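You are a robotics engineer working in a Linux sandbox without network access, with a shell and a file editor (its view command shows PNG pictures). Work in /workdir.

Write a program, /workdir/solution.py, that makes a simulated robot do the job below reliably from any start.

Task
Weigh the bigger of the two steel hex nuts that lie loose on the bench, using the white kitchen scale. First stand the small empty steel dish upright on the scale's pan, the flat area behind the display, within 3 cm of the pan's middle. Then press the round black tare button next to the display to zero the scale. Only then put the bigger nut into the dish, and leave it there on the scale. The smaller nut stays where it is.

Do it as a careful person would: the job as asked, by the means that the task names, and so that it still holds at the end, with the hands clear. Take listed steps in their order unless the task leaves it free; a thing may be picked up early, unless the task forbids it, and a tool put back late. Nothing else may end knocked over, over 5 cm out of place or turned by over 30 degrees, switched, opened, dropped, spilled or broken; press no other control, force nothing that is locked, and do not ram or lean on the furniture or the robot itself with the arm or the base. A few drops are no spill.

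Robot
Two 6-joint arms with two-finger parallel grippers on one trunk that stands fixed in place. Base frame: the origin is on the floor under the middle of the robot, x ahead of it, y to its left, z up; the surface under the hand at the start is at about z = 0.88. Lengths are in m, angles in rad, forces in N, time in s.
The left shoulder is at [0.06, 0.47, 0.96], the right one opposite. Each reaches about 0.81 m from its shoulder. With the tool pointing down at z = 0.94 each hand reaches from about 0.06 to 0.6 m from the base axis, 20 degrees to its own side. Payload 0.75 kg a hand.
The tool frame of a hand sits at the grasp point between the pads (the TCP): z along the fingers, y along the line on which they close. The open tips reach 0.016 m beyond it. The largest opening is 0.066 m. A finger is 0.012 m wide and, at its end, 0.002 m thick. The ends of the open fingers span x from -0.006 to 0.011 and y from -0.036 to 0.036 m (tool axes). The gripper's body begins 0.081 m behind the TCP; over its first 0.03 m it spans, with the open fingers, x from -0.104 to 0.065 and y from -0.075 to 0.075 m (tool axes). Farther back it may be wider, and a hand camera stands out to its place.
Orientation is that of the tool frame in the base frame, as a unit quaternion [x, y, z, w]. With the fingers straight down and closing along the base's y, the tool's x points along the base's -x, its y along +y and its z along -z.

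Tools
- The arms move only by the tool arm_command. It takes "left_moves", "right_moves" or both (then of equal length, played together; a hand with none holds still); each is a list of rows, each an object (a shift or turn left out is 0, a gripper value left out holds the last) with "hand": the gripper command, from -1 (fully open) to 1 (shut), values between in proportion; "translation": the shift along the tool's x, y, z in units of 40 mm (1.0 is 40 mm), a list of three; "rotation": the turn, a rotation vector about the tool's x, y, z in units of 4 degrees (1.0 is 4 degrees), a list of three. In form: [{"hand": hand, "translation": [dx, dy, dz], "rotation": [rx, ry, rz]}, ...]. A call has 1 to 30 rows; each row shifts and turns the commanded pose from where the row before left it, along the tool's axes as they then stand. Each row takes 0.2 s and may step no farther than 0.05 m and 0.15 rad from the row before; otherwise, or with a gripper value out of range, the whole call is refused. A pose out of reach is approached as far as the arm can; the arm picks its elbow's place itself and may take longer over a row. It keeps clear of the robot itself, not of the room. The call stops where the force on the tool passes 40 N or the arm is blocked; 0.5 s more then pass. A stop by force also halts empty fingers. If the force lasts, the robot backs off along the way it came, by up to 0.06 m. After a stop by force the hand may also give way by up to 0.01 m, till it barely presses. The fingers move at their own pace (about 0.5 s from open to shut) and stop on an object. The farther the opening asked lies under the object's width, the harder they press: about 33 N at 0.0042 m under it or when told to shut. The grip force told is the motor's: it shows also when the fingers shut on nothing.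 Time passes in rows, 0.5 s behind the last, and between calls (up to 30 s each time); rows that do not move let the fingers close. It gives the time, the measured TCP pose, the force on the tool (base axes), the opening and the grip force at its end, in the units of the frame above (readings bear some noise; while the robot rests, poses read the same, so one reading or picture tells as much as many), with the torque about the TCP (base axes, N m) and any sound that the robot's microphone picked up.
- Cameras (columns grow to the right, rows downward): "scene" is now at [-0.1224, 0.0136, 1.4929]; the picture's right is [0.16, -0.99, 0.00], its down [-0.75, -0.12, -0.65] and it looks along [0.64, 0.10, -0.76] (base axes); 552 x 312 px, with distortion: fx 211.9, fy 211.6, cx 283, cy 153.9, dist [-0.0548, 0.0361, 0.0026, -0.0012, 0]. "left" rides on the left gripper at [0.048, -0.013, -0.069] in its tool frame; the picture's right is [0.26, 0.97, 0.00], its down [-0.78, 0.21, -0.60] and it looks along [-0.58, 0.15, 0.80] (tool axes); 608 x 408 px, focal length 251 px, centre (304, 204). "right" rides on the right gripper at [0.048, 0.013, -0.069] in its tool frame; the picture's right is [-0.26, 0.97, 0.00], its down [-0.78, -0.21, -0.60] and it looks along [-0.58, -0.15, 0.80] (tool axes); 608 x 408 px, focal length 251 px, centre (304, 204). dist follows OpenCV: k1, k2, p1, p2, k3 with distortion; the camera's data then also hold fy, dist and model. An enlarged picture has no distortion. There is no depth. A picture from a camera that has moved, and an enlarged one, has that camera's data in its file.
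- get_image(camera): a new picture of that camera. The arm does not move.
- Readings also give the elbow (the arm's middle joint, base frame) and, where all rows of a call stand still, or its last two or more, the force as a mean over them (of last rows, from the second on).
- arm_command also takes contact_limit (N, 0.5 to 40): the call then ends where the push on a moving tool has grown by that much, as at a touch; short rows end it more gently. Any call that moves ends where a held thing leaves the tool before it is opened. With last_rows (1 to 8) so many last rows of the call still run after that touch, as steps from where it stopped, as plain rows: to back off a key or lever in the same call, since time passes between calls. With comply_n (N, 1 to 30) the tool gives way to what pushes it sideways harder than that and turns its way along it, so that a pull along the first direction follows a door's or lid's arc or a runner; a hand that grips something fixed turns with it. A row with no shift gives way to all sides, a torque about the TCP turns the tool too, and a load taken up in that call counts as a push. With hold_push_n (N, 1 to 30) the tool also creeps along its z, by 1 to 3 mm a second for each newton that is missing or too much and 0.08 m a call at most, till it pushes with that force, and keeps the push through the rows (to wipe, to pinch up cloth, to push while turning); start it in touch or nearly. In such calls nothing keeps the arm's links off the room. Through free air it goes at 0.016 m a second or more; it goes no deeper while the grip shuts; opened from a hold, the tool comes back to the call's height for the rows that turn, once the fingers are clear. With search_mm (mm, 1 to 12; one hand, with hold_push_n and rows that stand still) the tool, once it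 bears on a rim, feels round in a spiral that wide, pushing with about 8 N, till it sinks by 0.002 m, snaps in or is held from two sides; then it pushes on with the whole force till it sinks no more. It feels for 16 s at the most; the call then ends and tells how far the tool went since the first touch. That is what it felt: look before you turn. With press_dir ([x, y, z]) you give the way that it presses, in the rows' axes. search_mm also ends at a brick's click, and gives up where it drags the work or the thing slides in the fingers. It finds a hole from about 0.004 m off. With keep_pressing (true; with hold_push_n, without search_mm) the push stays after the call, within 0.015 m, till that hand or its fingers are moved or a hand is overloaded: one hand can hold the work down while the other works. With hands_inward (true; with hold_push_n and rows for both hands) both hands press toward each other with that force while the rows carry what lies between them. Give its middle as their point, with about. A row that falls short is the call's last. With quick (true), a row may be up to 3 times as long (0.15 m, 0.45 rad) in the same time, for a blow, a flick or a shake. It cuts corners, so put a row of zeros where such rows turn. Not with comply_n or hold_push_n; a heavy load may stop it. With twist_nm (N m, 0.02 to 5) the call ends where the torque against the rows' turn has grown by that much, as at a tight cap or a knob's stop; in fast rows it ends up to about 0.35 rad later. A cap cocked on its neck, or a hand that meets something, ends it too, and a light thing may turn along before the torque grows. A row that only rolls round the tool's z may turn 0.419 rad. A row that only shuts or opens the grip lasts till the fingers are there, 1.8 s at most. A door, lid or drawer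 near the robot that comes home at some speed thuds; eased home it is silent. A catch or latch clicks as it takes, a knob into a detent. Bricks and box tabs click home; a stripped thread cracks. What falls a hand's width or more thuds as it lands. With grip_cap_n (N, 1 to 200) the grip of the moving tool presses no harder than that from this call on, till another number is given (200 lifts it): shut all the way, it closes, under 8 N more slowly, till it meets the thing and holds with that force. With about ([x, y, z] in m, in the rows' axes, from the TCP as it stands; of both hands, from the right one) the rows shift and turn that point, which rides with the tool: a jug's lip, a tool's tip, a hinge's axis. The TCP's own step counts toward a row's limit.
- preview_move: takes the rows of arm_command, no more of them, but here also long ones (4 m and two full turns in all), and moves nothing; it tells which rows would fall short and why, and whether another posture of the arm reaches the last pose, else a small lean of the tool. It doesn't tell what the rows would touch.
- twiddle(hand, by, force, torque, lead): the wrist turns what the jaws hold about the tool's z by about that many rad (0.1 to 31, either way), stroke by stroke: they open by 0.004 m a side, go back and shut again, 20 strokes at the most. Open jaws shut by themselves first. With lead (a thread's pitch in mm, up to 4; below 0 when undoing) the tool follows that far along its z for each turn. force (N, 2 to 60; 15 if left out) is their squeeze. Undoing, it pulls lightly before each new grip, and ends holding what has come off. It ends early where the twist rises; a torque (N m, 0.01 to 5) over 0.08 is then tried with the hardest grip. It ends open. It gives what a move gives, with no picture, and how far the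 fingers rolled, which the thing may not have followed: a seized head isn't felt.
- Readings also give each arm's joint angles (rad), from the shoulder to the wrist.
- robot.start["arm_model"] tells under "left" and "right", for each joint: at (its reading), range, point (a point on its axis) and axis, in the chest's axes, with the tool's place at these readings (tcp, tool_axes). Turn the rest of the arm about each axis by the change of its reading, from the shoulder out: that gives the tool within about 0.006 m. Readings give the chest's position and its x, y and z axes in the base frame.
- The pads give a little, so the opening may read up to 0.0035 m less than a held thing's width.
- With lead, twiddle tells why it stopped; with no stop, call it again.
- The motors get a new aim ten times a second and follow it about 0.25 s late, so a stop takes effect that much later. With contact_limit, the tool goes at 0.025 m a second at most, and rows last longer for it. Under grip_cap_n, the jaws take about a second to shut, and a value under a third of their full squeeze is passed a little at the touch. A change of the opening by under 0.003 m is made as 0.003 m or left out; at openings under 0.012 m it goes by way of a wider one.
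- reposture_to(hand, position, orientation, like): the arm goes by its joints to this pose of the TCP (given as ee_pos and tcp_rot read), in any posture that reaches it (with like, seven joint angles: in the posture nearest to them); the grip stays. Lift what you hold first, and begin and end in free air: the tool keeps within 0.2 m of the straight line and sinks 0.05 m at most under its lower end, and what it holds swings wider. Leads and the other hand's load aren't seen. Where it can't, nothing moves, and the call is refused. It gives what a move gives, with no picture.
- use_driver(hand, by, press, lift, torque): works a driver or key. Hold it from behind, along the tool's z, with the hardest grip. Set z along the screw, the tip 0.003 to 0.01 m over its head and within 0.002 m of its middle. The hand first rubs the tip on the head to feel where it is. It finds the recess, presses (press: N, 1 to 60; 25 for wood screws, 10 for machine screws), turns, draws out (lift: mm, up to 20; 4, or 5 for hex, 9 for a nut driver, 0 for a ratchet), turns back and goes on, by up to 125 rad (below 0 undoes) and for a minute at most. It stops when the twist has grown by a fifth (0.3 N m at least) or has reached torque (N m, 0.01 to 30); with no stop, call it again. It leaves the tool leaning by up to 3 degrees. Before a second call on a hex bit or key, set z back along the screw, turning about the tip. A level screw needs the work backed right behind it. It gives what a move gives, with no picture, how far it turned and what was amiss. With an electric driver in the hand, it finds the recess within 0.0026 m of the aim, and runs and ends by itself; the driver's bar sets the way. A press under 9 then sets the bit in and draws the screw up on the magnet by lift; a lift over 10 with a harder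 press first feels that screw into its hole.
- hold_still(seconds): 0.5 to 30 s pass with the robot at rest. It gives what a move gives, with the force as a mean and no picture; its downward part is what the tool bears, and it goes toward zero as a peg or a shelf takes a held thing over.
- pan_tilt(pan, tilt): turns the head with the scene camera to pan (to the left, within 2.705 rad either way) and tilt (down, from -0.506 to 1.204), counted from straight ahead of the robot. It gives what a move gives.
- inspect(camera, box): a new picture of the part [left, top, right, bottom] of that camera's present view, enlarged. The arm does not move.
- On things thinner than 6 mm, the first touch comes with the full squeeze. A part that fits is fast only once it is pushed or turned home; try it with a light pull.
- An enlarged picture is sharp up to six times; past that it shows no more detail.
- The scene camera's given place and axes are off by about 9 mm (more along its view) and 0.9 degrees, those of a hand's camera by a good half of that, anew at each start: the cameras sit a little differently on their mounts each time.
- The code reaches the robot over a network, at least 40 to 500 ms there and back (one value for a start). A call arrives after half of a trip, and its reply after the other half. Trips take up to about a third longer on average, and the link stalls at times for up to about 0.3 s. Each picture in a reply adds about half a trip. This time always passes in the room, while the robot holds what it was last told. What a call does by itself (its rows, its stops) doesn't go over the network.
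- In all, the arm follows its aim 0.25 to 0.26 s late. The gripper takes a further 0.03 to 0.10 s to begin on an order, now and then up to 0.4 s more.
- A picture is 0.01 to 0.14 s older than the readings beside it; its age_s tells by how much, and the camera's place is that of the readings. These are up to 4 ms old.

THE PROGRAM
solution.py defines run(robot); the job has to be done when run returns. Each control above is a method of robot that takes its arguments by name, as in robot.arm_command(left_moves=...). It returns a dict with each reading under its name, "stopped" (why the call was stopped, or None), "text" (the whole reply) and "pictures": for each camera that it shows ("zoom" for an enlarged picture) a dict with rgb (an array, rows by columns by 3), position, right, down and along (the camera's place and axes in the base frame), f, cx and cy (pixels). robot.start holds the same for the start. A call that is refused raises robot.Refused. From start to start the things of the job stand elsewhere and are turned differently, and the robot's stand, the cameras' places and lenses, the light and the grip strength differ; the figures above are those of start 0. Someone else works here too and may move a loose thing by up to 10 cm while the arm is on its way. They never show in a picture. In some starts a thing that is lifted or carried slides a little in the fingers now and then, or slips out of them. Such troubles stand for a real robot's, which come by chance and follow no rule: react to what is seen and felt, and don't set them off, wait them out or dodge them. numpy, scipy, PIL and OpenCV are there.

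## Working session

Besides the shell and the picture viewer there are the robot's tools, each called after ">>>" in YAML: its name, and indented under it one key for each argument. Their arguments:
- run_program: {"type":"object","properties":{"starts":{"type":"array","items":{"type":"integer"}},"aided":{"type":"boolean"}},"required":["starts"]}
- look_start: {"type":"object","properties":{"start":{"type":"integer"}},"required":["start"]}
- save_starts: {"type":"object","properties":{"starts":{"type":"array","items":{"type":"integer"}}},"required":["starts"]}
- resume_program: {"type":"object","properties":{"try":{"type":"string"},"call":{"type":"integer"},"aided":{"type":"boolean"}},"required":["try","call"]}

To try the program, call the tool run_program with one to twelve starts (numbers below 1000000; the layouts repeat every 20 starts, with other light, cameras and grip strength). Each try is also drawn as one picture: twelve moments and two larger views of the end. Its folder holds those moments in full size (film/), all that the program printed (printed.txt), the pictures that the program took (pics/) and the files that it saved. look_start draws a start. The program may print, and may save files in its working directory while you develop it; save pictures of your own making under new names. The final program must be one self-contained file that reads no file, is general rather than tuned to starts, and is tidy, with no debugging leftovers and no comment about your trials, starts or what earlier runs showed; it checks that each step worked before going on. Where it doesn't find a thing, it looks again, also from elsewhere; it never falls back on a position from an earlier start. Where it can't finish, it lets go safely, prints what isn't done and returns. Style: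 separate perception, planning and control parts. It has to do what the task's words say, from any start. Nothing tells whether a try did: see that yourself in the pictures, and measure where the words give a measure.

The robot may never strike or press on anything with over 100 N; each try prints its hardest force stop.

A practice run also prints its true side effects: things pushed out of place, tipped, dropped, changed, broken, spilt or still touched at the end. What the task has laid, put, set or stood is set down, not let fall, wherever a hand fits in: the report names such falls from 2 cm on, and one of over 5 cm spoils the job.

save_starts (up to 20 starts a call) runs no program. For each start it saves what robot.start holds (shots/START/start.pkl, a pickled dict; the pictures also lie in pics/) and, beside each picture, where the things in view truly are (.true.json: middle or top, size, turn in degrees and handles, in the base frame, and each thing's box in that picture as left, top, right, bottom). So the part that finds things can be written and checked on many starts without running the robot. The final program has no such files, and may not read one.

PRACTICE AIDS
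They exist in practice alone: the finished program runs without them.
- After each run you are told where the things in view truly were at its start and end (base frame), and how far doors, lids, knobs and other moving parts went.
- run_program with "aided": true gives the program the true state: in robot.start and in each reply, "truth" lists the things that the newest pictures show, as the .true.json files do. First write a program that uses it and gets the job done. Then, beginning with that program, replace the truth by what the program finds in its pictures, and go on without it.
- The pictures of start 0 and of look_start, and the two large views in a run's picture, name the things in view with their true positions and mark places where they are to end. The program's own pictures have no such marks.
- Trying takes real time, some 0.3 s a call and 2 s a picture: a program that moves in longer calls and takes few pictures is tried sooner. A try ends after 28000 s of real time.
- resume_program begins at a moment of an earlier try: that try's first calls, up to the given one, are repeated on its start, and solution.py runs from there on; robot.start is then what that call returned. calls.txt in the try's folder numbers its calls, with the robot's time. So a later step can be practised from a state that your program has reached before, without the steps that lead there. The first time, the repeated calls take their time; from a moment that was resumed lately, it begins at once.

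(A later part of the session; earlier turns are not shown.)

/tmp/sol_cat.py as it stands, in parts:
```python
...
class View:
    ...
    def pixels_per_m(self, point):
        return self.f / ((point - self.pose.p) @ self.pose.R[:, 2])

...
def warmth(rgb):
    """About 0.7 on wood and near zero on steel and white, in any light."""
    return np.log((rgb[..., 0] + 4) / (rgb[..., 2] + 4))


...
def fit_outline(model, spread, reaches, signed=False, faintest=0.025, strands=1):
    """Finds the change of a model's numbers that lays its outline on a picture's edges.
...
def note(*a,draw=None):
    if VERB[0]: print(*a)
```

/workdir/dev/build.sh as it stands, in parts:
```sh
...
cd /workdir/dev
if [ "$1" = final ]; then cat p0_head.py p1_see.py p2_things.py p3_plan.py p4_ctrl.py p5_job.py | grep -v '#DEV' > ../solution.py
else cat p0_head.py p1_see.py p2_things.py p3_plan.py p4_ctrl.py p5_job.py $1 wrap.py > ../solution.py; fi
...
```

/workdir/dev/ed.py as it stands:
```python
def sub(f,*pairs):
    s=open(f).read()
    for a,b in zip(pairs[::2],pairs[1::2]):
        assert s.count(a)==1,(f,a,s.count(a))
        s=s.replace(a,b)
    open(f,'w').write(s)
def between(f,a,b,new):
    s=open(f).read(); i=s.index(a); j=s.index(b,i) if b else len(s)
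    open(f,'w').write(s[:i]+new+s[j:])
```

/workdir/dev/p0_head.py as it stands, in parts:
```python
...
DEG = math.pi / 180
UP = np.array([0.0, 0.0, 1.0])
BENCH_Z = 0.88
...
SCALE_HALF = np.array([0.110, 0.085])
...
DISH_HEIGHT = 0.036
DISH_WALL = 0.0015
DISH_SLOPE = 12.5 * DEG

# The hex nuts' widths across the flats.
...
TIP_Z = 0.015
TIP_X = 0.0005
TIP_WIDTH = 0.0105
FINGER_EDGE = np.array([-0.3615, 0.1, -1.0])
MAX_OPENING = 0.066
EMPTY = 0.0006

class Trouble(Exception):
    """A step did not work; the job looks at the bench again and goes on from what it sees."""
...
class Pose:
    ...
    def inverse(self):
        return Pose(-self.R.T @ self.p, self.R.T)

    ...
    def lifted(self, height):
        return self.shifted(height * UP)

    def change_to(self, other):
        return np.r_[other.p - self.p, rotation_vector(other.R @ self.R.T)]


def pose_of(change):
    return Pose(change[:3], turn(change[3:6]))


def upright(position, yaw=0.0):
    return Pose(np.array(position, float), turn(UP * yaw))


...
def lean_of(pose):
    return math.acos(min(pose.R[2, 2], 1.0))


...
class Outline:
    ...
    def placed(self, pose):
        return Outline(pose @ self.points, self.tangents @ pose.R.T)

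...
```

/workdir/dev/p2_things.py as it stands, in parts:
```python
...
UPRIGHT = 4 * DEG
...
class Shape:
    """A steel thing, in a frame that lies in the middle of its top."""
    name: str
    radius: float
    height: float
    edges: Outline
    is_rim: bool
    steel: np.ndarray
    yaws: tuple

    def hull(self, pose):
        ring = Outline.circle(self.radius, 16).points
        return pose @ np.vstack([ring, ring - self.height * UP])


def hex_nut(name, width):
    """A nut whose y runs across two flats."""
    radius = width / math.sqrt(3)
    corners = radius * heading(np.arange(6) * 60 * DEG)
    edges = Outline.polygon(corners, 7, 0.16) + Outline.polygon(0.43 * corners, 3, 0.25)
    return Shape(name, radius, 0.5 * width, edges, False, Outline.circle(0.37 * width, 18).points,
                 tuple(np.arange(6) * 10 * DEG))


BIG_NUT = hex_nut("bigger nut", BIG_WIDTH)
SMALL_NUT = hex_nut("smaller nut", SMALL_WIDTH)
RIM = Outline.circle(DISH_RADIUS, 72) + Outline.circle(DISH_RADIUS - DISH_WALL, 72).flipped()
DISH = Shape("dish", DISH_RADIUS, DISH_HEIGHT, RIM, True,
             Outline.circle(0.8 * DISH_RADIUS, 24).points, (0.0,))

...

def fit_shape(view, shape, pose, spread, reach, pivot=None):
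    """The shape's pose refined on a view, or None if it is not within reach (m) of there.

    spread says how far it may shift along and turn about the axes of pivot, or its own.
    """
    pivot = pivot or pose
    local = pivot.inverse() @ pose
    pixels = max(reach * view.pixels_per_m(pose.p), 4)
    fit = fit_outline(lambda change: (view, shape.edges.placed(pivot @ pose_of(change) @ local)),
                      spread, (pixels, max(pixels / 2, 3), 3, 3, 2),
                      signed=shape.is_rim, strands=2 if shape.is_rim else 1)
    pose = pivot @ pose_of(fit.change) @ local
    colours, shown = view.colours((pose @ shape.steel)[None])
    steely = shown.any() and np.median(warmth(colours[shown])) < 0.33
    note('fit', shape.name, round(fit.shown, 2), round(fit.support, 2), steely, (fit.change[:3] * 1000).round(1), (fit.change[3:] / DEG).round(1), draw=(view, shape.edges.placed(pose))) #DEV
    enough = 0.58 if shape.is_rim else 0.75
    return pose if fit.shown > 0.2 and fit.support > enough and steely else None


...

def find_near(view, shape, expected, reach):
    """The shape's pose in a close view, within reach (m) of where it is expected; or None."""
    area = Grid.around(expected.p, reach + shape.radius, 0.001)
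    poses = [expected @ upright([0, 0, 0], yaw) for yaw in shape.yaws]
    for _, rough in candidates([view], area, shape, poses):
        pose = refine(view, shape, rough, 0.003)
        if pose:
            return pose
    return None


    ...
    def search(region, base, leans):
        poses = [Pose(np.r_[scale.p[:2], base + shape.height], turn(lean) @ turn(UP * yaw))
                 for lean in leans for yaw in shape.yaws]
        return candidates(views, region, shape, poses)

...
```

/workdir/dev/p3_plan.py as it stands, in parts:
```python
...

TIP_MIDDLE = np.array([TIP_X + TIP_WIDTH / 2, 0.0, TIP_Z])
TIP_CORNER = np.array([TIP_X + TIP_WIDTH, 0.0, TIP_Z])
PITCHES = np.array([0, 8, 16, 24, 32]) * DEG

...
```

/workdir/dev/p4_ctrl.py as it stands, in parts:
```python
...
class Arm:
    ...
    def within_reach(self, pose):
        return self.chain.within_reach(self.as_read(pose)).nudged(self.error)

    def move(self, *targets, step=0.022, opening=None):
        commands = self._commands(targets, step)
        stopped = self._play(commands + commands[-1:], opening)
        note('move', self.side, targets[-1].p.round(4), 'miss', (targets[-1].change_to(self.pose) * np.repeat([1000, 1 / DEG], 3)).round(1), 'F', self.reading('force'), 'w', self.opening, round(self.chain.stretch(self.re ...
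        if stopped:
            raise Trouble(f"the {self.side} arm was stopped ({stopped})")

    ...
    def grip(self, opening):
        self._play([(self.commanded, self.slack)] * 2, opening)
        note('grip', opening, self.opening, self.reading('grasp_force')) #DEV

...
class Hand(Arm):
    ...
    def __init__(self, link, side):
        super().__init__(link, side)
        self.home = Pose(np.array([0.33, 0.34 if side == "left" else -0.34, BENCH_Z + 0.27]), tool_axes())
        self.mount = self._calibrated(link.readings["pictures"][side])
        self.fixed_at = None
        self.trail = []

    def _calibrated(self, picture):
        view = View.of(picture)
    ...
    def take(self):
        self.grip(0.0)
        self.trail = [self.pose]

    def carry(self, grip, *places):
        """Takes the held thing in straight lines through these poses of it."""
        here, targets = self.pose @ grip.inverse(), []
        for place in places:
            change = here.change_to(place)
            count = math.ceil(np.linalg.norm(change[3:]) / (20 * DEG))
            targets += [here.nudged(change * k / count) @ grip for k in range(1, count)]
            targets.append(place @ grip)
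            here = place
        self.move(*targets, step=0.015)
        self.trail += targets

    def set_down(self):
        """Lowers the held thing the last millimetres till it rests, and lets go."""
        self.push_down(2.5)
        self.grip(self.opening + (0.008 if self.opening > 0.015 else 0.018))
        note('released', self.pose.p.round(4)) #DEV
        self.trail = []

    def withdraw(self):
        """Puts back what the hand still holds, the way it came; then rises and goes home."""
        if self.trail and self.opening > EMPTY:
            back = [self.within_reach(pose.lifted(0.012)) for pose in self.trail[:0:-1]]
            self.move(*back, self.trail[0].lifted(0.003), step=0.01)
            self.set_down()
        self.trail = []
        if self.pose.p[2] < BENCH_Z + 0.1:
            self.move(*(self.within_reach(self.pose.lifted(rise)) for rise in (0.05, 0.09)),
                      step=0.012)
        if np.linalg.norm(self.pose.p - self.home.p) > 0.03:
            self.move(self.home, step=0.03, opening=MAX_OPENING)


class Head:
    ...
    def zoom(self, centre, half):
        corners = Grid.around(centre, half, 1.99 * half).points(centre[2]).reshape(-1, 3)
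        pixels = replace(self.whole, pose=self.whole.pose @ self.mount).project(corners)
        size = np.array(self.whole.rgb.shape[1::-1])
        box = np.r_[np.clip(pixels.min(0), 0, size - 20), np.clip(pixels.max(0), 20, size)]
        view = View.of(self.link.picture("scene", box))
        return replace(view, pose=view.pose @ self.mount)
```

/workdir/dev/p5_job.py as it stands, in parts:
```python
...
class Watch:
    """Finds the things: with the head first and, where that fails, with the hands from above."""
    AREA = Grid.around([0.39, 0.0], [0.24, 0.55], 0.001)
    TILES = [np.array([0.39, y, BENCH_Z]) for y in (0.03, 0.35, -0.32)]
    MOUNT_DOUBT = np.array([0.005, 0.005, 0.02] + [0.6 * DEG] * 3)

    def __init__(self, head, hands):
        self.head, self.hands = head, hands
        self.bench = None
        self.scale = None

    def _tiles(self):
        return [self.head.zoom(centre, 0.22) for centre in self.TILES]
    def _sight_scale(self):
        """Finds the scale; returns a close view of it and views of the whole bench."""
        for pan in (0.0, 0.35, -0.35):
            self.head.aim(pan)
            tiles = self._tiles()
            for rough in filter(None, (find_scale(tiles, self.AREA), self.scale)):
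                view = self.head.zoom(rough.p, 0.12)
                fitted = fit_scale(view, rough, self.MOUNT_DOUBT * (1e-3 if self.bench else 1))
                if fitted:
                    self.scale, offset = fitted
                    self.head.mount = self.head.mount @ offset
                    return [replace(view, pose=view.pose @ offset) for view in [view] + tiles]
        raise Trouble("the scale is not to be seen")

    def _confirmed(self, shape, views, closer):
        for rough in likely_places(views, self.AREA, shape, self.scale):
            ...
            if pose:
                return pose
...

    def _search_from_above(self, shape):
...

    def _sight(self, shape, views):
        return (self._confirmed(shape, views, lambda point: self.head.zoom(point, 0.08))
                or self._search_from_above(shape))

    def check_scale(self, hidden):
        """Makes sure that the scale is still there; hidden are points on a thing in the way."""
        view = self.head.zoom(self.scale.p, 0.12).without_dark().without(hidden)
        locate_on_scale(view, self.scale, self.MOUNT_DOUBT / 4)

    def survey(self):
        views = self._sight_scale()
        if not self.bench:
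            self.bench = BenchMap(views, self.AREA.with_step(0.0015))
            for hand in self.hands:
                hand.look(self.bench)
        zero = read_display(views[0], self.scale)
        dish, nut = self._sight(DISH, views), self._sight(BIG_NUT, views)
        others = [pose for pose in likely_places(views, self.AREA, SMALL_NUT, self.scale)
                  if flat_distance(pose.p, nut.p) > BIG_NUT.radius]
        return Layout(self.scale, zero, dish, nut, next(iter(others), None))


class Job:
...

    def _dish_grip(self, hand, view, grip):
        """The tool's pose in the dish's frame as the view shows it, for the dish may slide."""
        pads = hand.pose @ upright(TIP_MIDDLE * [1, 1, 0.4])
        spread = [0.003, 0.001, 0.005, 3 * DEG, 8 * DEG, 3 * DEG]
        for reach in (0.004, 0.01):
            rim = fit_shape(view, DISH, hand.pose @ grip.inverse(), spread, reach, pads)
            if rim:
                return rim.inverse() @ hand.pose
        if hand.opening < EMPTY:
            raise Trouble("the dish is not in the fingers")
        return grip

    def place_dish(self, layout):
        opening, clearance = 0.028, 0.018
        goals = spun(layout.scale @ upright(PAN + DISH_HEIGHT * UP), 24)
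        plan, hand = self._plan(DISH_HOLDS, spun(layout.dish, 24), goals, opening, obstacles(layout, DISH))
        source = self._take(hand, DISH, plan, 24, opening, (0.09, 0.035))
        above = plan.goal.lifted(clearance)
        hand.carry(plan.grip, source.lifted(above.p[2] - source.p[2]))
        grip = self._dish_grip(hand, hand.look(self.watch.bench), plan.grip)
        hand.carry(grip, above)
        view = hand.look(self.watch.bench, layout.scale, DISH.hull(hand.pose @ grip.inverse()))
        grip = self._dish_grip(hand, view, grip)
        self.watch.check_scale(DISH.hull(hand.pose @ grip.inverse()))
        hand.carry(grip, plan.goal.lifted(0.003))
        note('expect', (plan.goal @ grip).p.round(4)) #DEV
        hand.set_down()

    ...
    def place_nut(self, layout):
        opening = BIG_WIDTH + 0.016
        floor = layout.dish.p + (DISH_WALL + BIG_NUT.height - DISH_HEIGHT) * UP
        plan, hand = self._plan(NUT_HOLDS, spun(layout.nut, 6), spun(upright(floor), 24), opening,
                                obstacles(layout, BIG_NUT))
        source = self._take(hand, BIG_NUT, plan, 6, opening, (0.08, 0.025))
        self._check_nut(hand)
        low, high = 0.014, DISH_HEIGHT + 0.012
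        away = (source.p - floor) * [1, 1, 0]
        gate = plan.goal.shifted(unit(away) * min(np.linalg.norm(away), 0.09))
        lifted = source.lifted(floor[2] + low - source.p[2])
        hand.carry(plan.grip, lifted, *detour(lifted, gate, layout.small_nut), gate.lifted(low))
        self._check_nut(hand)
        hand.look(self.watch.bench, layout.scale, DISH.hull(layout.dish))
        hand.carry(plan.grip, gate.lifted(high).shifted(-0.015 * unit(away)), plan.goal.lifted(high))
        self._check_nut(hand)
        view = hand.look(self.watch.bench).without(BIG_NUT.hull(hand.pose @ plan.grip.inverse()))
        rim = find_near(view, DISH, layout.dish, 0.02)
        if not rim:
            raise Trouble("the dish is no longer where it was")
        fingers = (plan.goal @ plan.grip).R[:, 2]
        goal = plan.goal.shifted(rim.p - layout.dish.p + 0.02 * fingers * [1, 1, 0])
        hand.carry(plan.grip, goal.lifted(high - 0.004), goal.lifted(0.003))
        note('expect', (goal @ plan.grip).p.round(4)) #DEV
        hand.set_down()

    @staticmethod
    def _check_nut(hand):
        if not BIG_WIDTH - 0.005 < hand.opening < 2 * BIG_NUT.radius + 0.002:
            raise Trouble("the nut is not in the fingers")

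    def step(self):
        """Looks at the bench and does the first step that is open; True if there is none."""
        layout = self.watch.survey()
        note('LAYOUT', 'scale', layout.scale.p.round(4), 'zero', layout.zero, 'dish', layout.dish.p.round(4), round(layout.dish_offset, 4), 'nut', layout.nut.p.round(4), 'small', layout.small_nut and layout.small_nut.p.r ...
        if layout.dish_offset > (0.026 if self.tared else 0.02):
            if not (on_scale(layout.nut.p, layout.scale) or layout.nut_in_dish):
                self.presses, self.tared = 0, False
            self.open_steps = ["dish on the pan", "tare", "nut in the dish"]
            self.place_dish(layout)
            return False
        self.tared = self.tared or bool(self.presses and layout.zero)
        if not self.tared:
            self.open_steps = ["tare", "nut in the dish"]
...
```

View /workdir/dev/a.png

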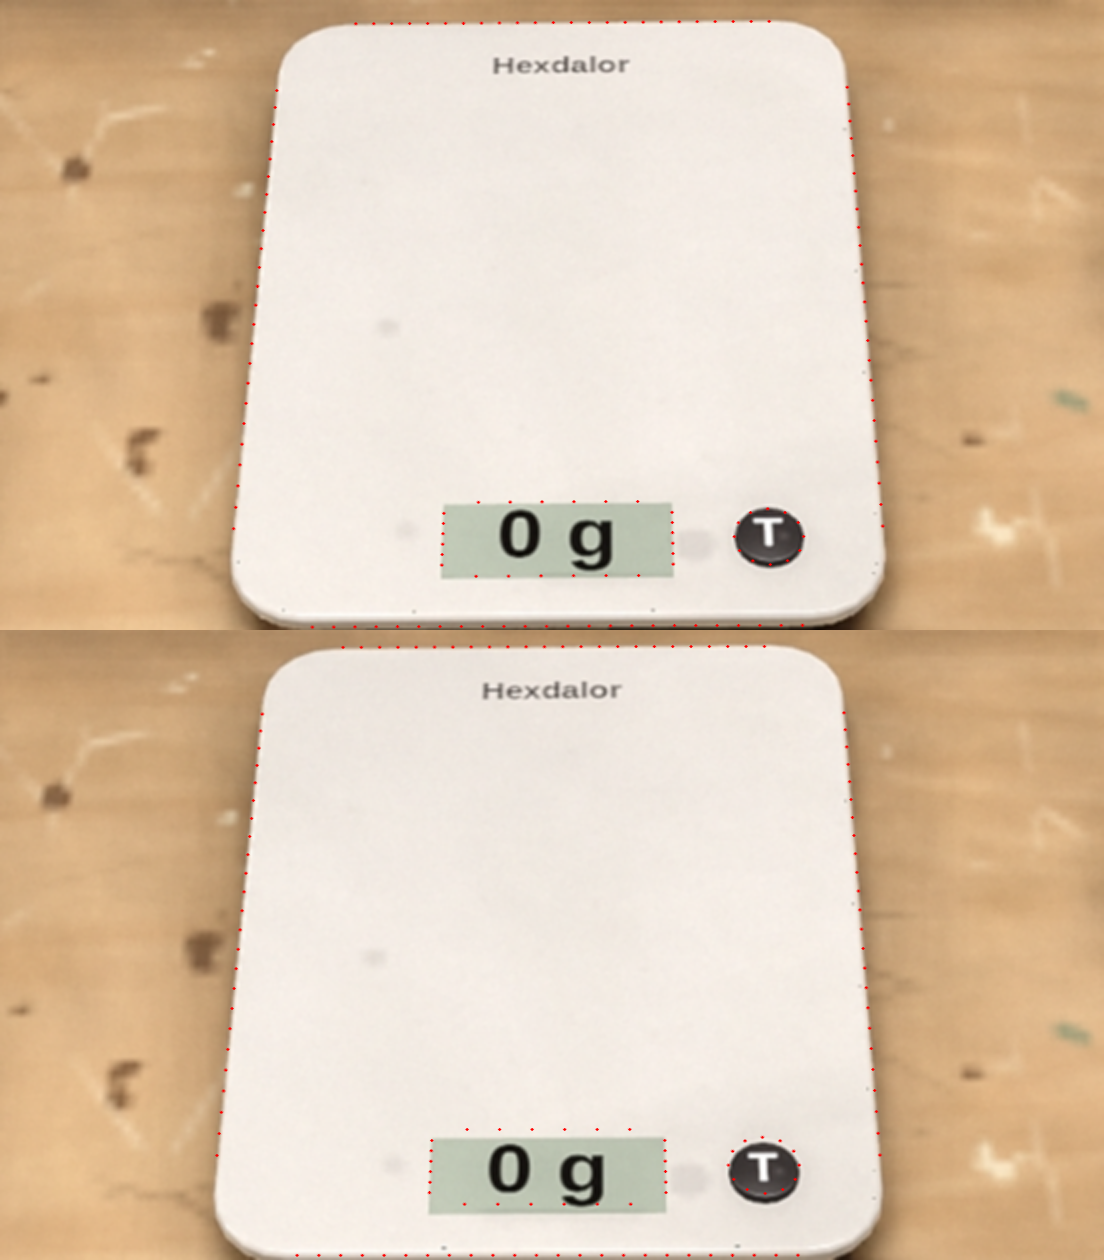

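```bash
cd /workdir/dev && cat > e2.py <<'E'
from ed import *
sub('p0_head.py','DISH_WALL = 0.0015\n','DISH_WALL = 0.0015\nDISH_FLOOR = 0.0035\n')
sub('p2_things.py','''    yaws: tuple
''','''    yaws: tuple
    least_support: float
''',
'''                 tuple(np.arange(6) * 10 * DEG))
''','''                 tuple(np.arange(6) * 10 * DEG), 0.75)
''',
'''SMALL_NUT = hex_nut(''','''NUT_ON_STEEL = replace(BIG_NUT, least_support=0.52)
SMALL_NUT = hex_nut(''',
'points, (0.0,))','points, (0.0,), 0.62)')
between('p2_things.py','def fit_shape(','def find_near(','''def fit_shape(view, shape, guesses, spread, reach, pivot=None):
    """The shape's pose in a view, or None if it is not within reach (m) of one of the guesses.

    spread says how far it may shift along and turn about the axes of pivot, or its own.
    """
    scale = view.pixels_per_m(guesses[0].p)
    first, last = max(reach * scale, 4), max(0.0012 * scale * shape.is_rim, 2)
    best, support = None, shape.least_support
    for guess in guesses:
        axes = pivot or guess
        local = axes.inverse() @ guess
        fit = fit_outline(lambda change: (view, shape.edges.placed(axes @ pose_of(change) @ local)),
                          spread, (first, max(first / 2, 3), last + 1, last + 1, last),
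                          signed=shape.is_rim, strands=2 if shape.is_rim else 1)
        pose = axes @ pose_of(fit.change) @ local
        colours, shown = view.colours((pose @ shape.steel)[None])
        steely = shown.any() and np.median(warmth(colours[shown])) < 0.33
        if len(guesses) == 1 or fit.support > support: note('fit', shape.name, round(fit.shown, 2), round(fit.support, 2), steely, (fit.change[:3] * 1000).round(1), (fit.change[3:] / DEG).round(1), draw=(view, shape.edges.placed(pose))) #DEV
        if steely and fit.shown > 0.2 and fit.support > support:
            best, support = pose, fit.support + 0.03
    return best


def refine(view, shape, rough, height_doubt):
    """A rough pose refined; a thing that leans may be higher, lower or lean otherwise."""
    if lean_of(rough) > UPRIGHT:
        spread, reach = [0.005, 0.005, 0.006, 5 * DEG, 5 * DEG, 10 * DEG], 0.004
    else:
        spread, reach = [0.003, 0.003, height_doubt, 0.3 * DEG, 0.3 * DEG, 10 * DEG], 0.003
    return fit_shape(view, shape, [rough], spread, reach)


def find_held_dish(view, tool, expected):
    """The pose of the dish in the fingers, in which it may have slid down or swung; or None."""
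    pads = tool @ upright(TIP_MIDDLE * [1, 1, 0.4])
    guesses = [pads @ pose_of(np.array([0, 0, slide, 0, swing * DEG, 0])) @ pads.inverse() @ expected
               for slide in (0, 0.005, 0.01) for swing in (0, -10, 10)]
    return fit_shape(view, DISH, guesses, [0.003, 0.001, 0.004, 3 * DEG, 6 * DEG, 3 * DEG], 0.004, pads)


def dish_floor(dish):
    """The pose of the bigger nut when it lies in the middle of the dish."""
    return upright(dish @ ((DISH_FLOOR + BIG_NUT.height - DISH_HEIGHT) * UP))


''')
sub('p3_plan.py','''TIP_MIDDLE = np.array([TIP_X + TIP_WIDTH / 2, 0.0, TIP_Z])
TIP_CORNER = np.array([TIP_X + TIP_WIDTH, 0.0, TIP_Z])
''','')
sub('p0_head.py','''TIP_WIDTH = 0.0105
''','''TIP_WIDTH = 0.0105
TIP_MIDDLE = np.array([TIP_X + TIP_WIDTH / 2, 0.0, TIP_Z])
TIP_CORNER = np.array([TIP_X + TIP_WIDTH, 0.0, TIP_Z])
''')
sub('p4_ctrl.py','''        self.trail = []

    def _calibrated''','''        self.taken_at = None

    def _calibrated''',
'self.trail = [self.pose]','self.taken_at = self.pose',
'''        self.trail += targets
''','',
'''        note('released', self.pose.p.round(4)) #DEV
        self.trail = []
''','''        note('released', self.pose.p.round(4)) #DEV
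        self.taken_at = None
''')
between('p4_ctrl.py','        """Puts back what the hand still','        if self.pose.p[2] < BENCH_Z + 0.1','''        """Puts back what the hand still holds; then rises and goes home."""
        if self.taken_at and self.opening > EMPTY:
            raised = self.within_reach(self.pose.lifted(0.012))
            above = self.within_reach(self.taken_at.lifted(raised.p[2] - self.taken_at.p[2]))
            self.move(raised, above, self.taken_at.lifted(0.003), step=0.01)
            self.set_down()
        self.taken_at = None
''')
between('p5_job.py','    def _dish_grip(','    def place_dish','''    @staticmethod
    def _dish_grip(hand, view, grip):
        """The tool's pose in the dish's frame as the view shows it, for the dish may slide."""
        if hand.opening < EMPTY:
            raise Trouble("the dish is not in the fingers")
        dish = find_held_dish(view, hand.pose, hand.pose @ grip.inverse())
        note('held', dish and ((hand.pose @ grip.inverse()).change_to(dish) * np.repeat([1000, 1 / DEG], 3)).round(1)) #DEV
        return dish.inverse() @ hand.pose if dish else grip

''')
sub('p5_job.py','view = self.head.zoom(rough.p, 0.12)','view = self.head.zoom(rough.p, self.SCALE_VIEW)',
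'self.head.zoom(self.scale.p, 0.12)','self.head.zoom(self.scale.p, self.SCALE_VIEW)',
'''    MOUNT_DOUBT =''','''    SCALE_VIEW = SCALE_HALF[0] + 0.025
    MOUNT_DOUBT =''',
'floor = layout.dish.p + (DISH_WALL + BIG_NUT.height - DISH_HEIGHT) * UP','floor = dish_floor(layout.dish).p',
'low, high = 0.014, DISH_HEIGHT + 0.012','low, high = 0.012, DISH_HEIGHT + 0.01',
'''    def _sight(self, shape, views):
        return (self._confirmed(shape, views, lambda point: self.head.zoom(point, 0.08))
                or self._search_from_above(shape))
''','''    def _closer(self, point):
        return self.head.zoom(point, 0.08)
''',
'''        dish, nut = self._sight(DISH, views), self._sight(BIG_NUT, views)
''','''        dish = self._confirmed(DISH, views, self._closer) or self._search_from_above(DISH)
        nut = (self._confirmed(BIG_NUT, views, self._closer)
               or find_near(self._closer(dish.p), NUT_ON_STEEL, dish_floor(dish), 0.02)
               or self._search_from_above(BIG_NUT))
''')
E
python e2.py && ./build.sh && cat > sum.py <<'E'
import sys,glob,re
pre=sys.argv[1]; keys=sys.argv[2].split(',') if len(sys.argv)>2 else ['TROUBLE','plan','held']
for d in sorted(glob.glob(f'/workdir/runs/{pre}_start*'),key=lambda s:int(s.split('start')[-1])):
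    print('==',d.split('/')[-1])
    for l in open(d+'/notes.txt'):
        if any(re.search(r'\] '+k,l) for k in keys): print('  ',l.rstrip()[:150])
E
```

```text
1403 ../solution.py
```

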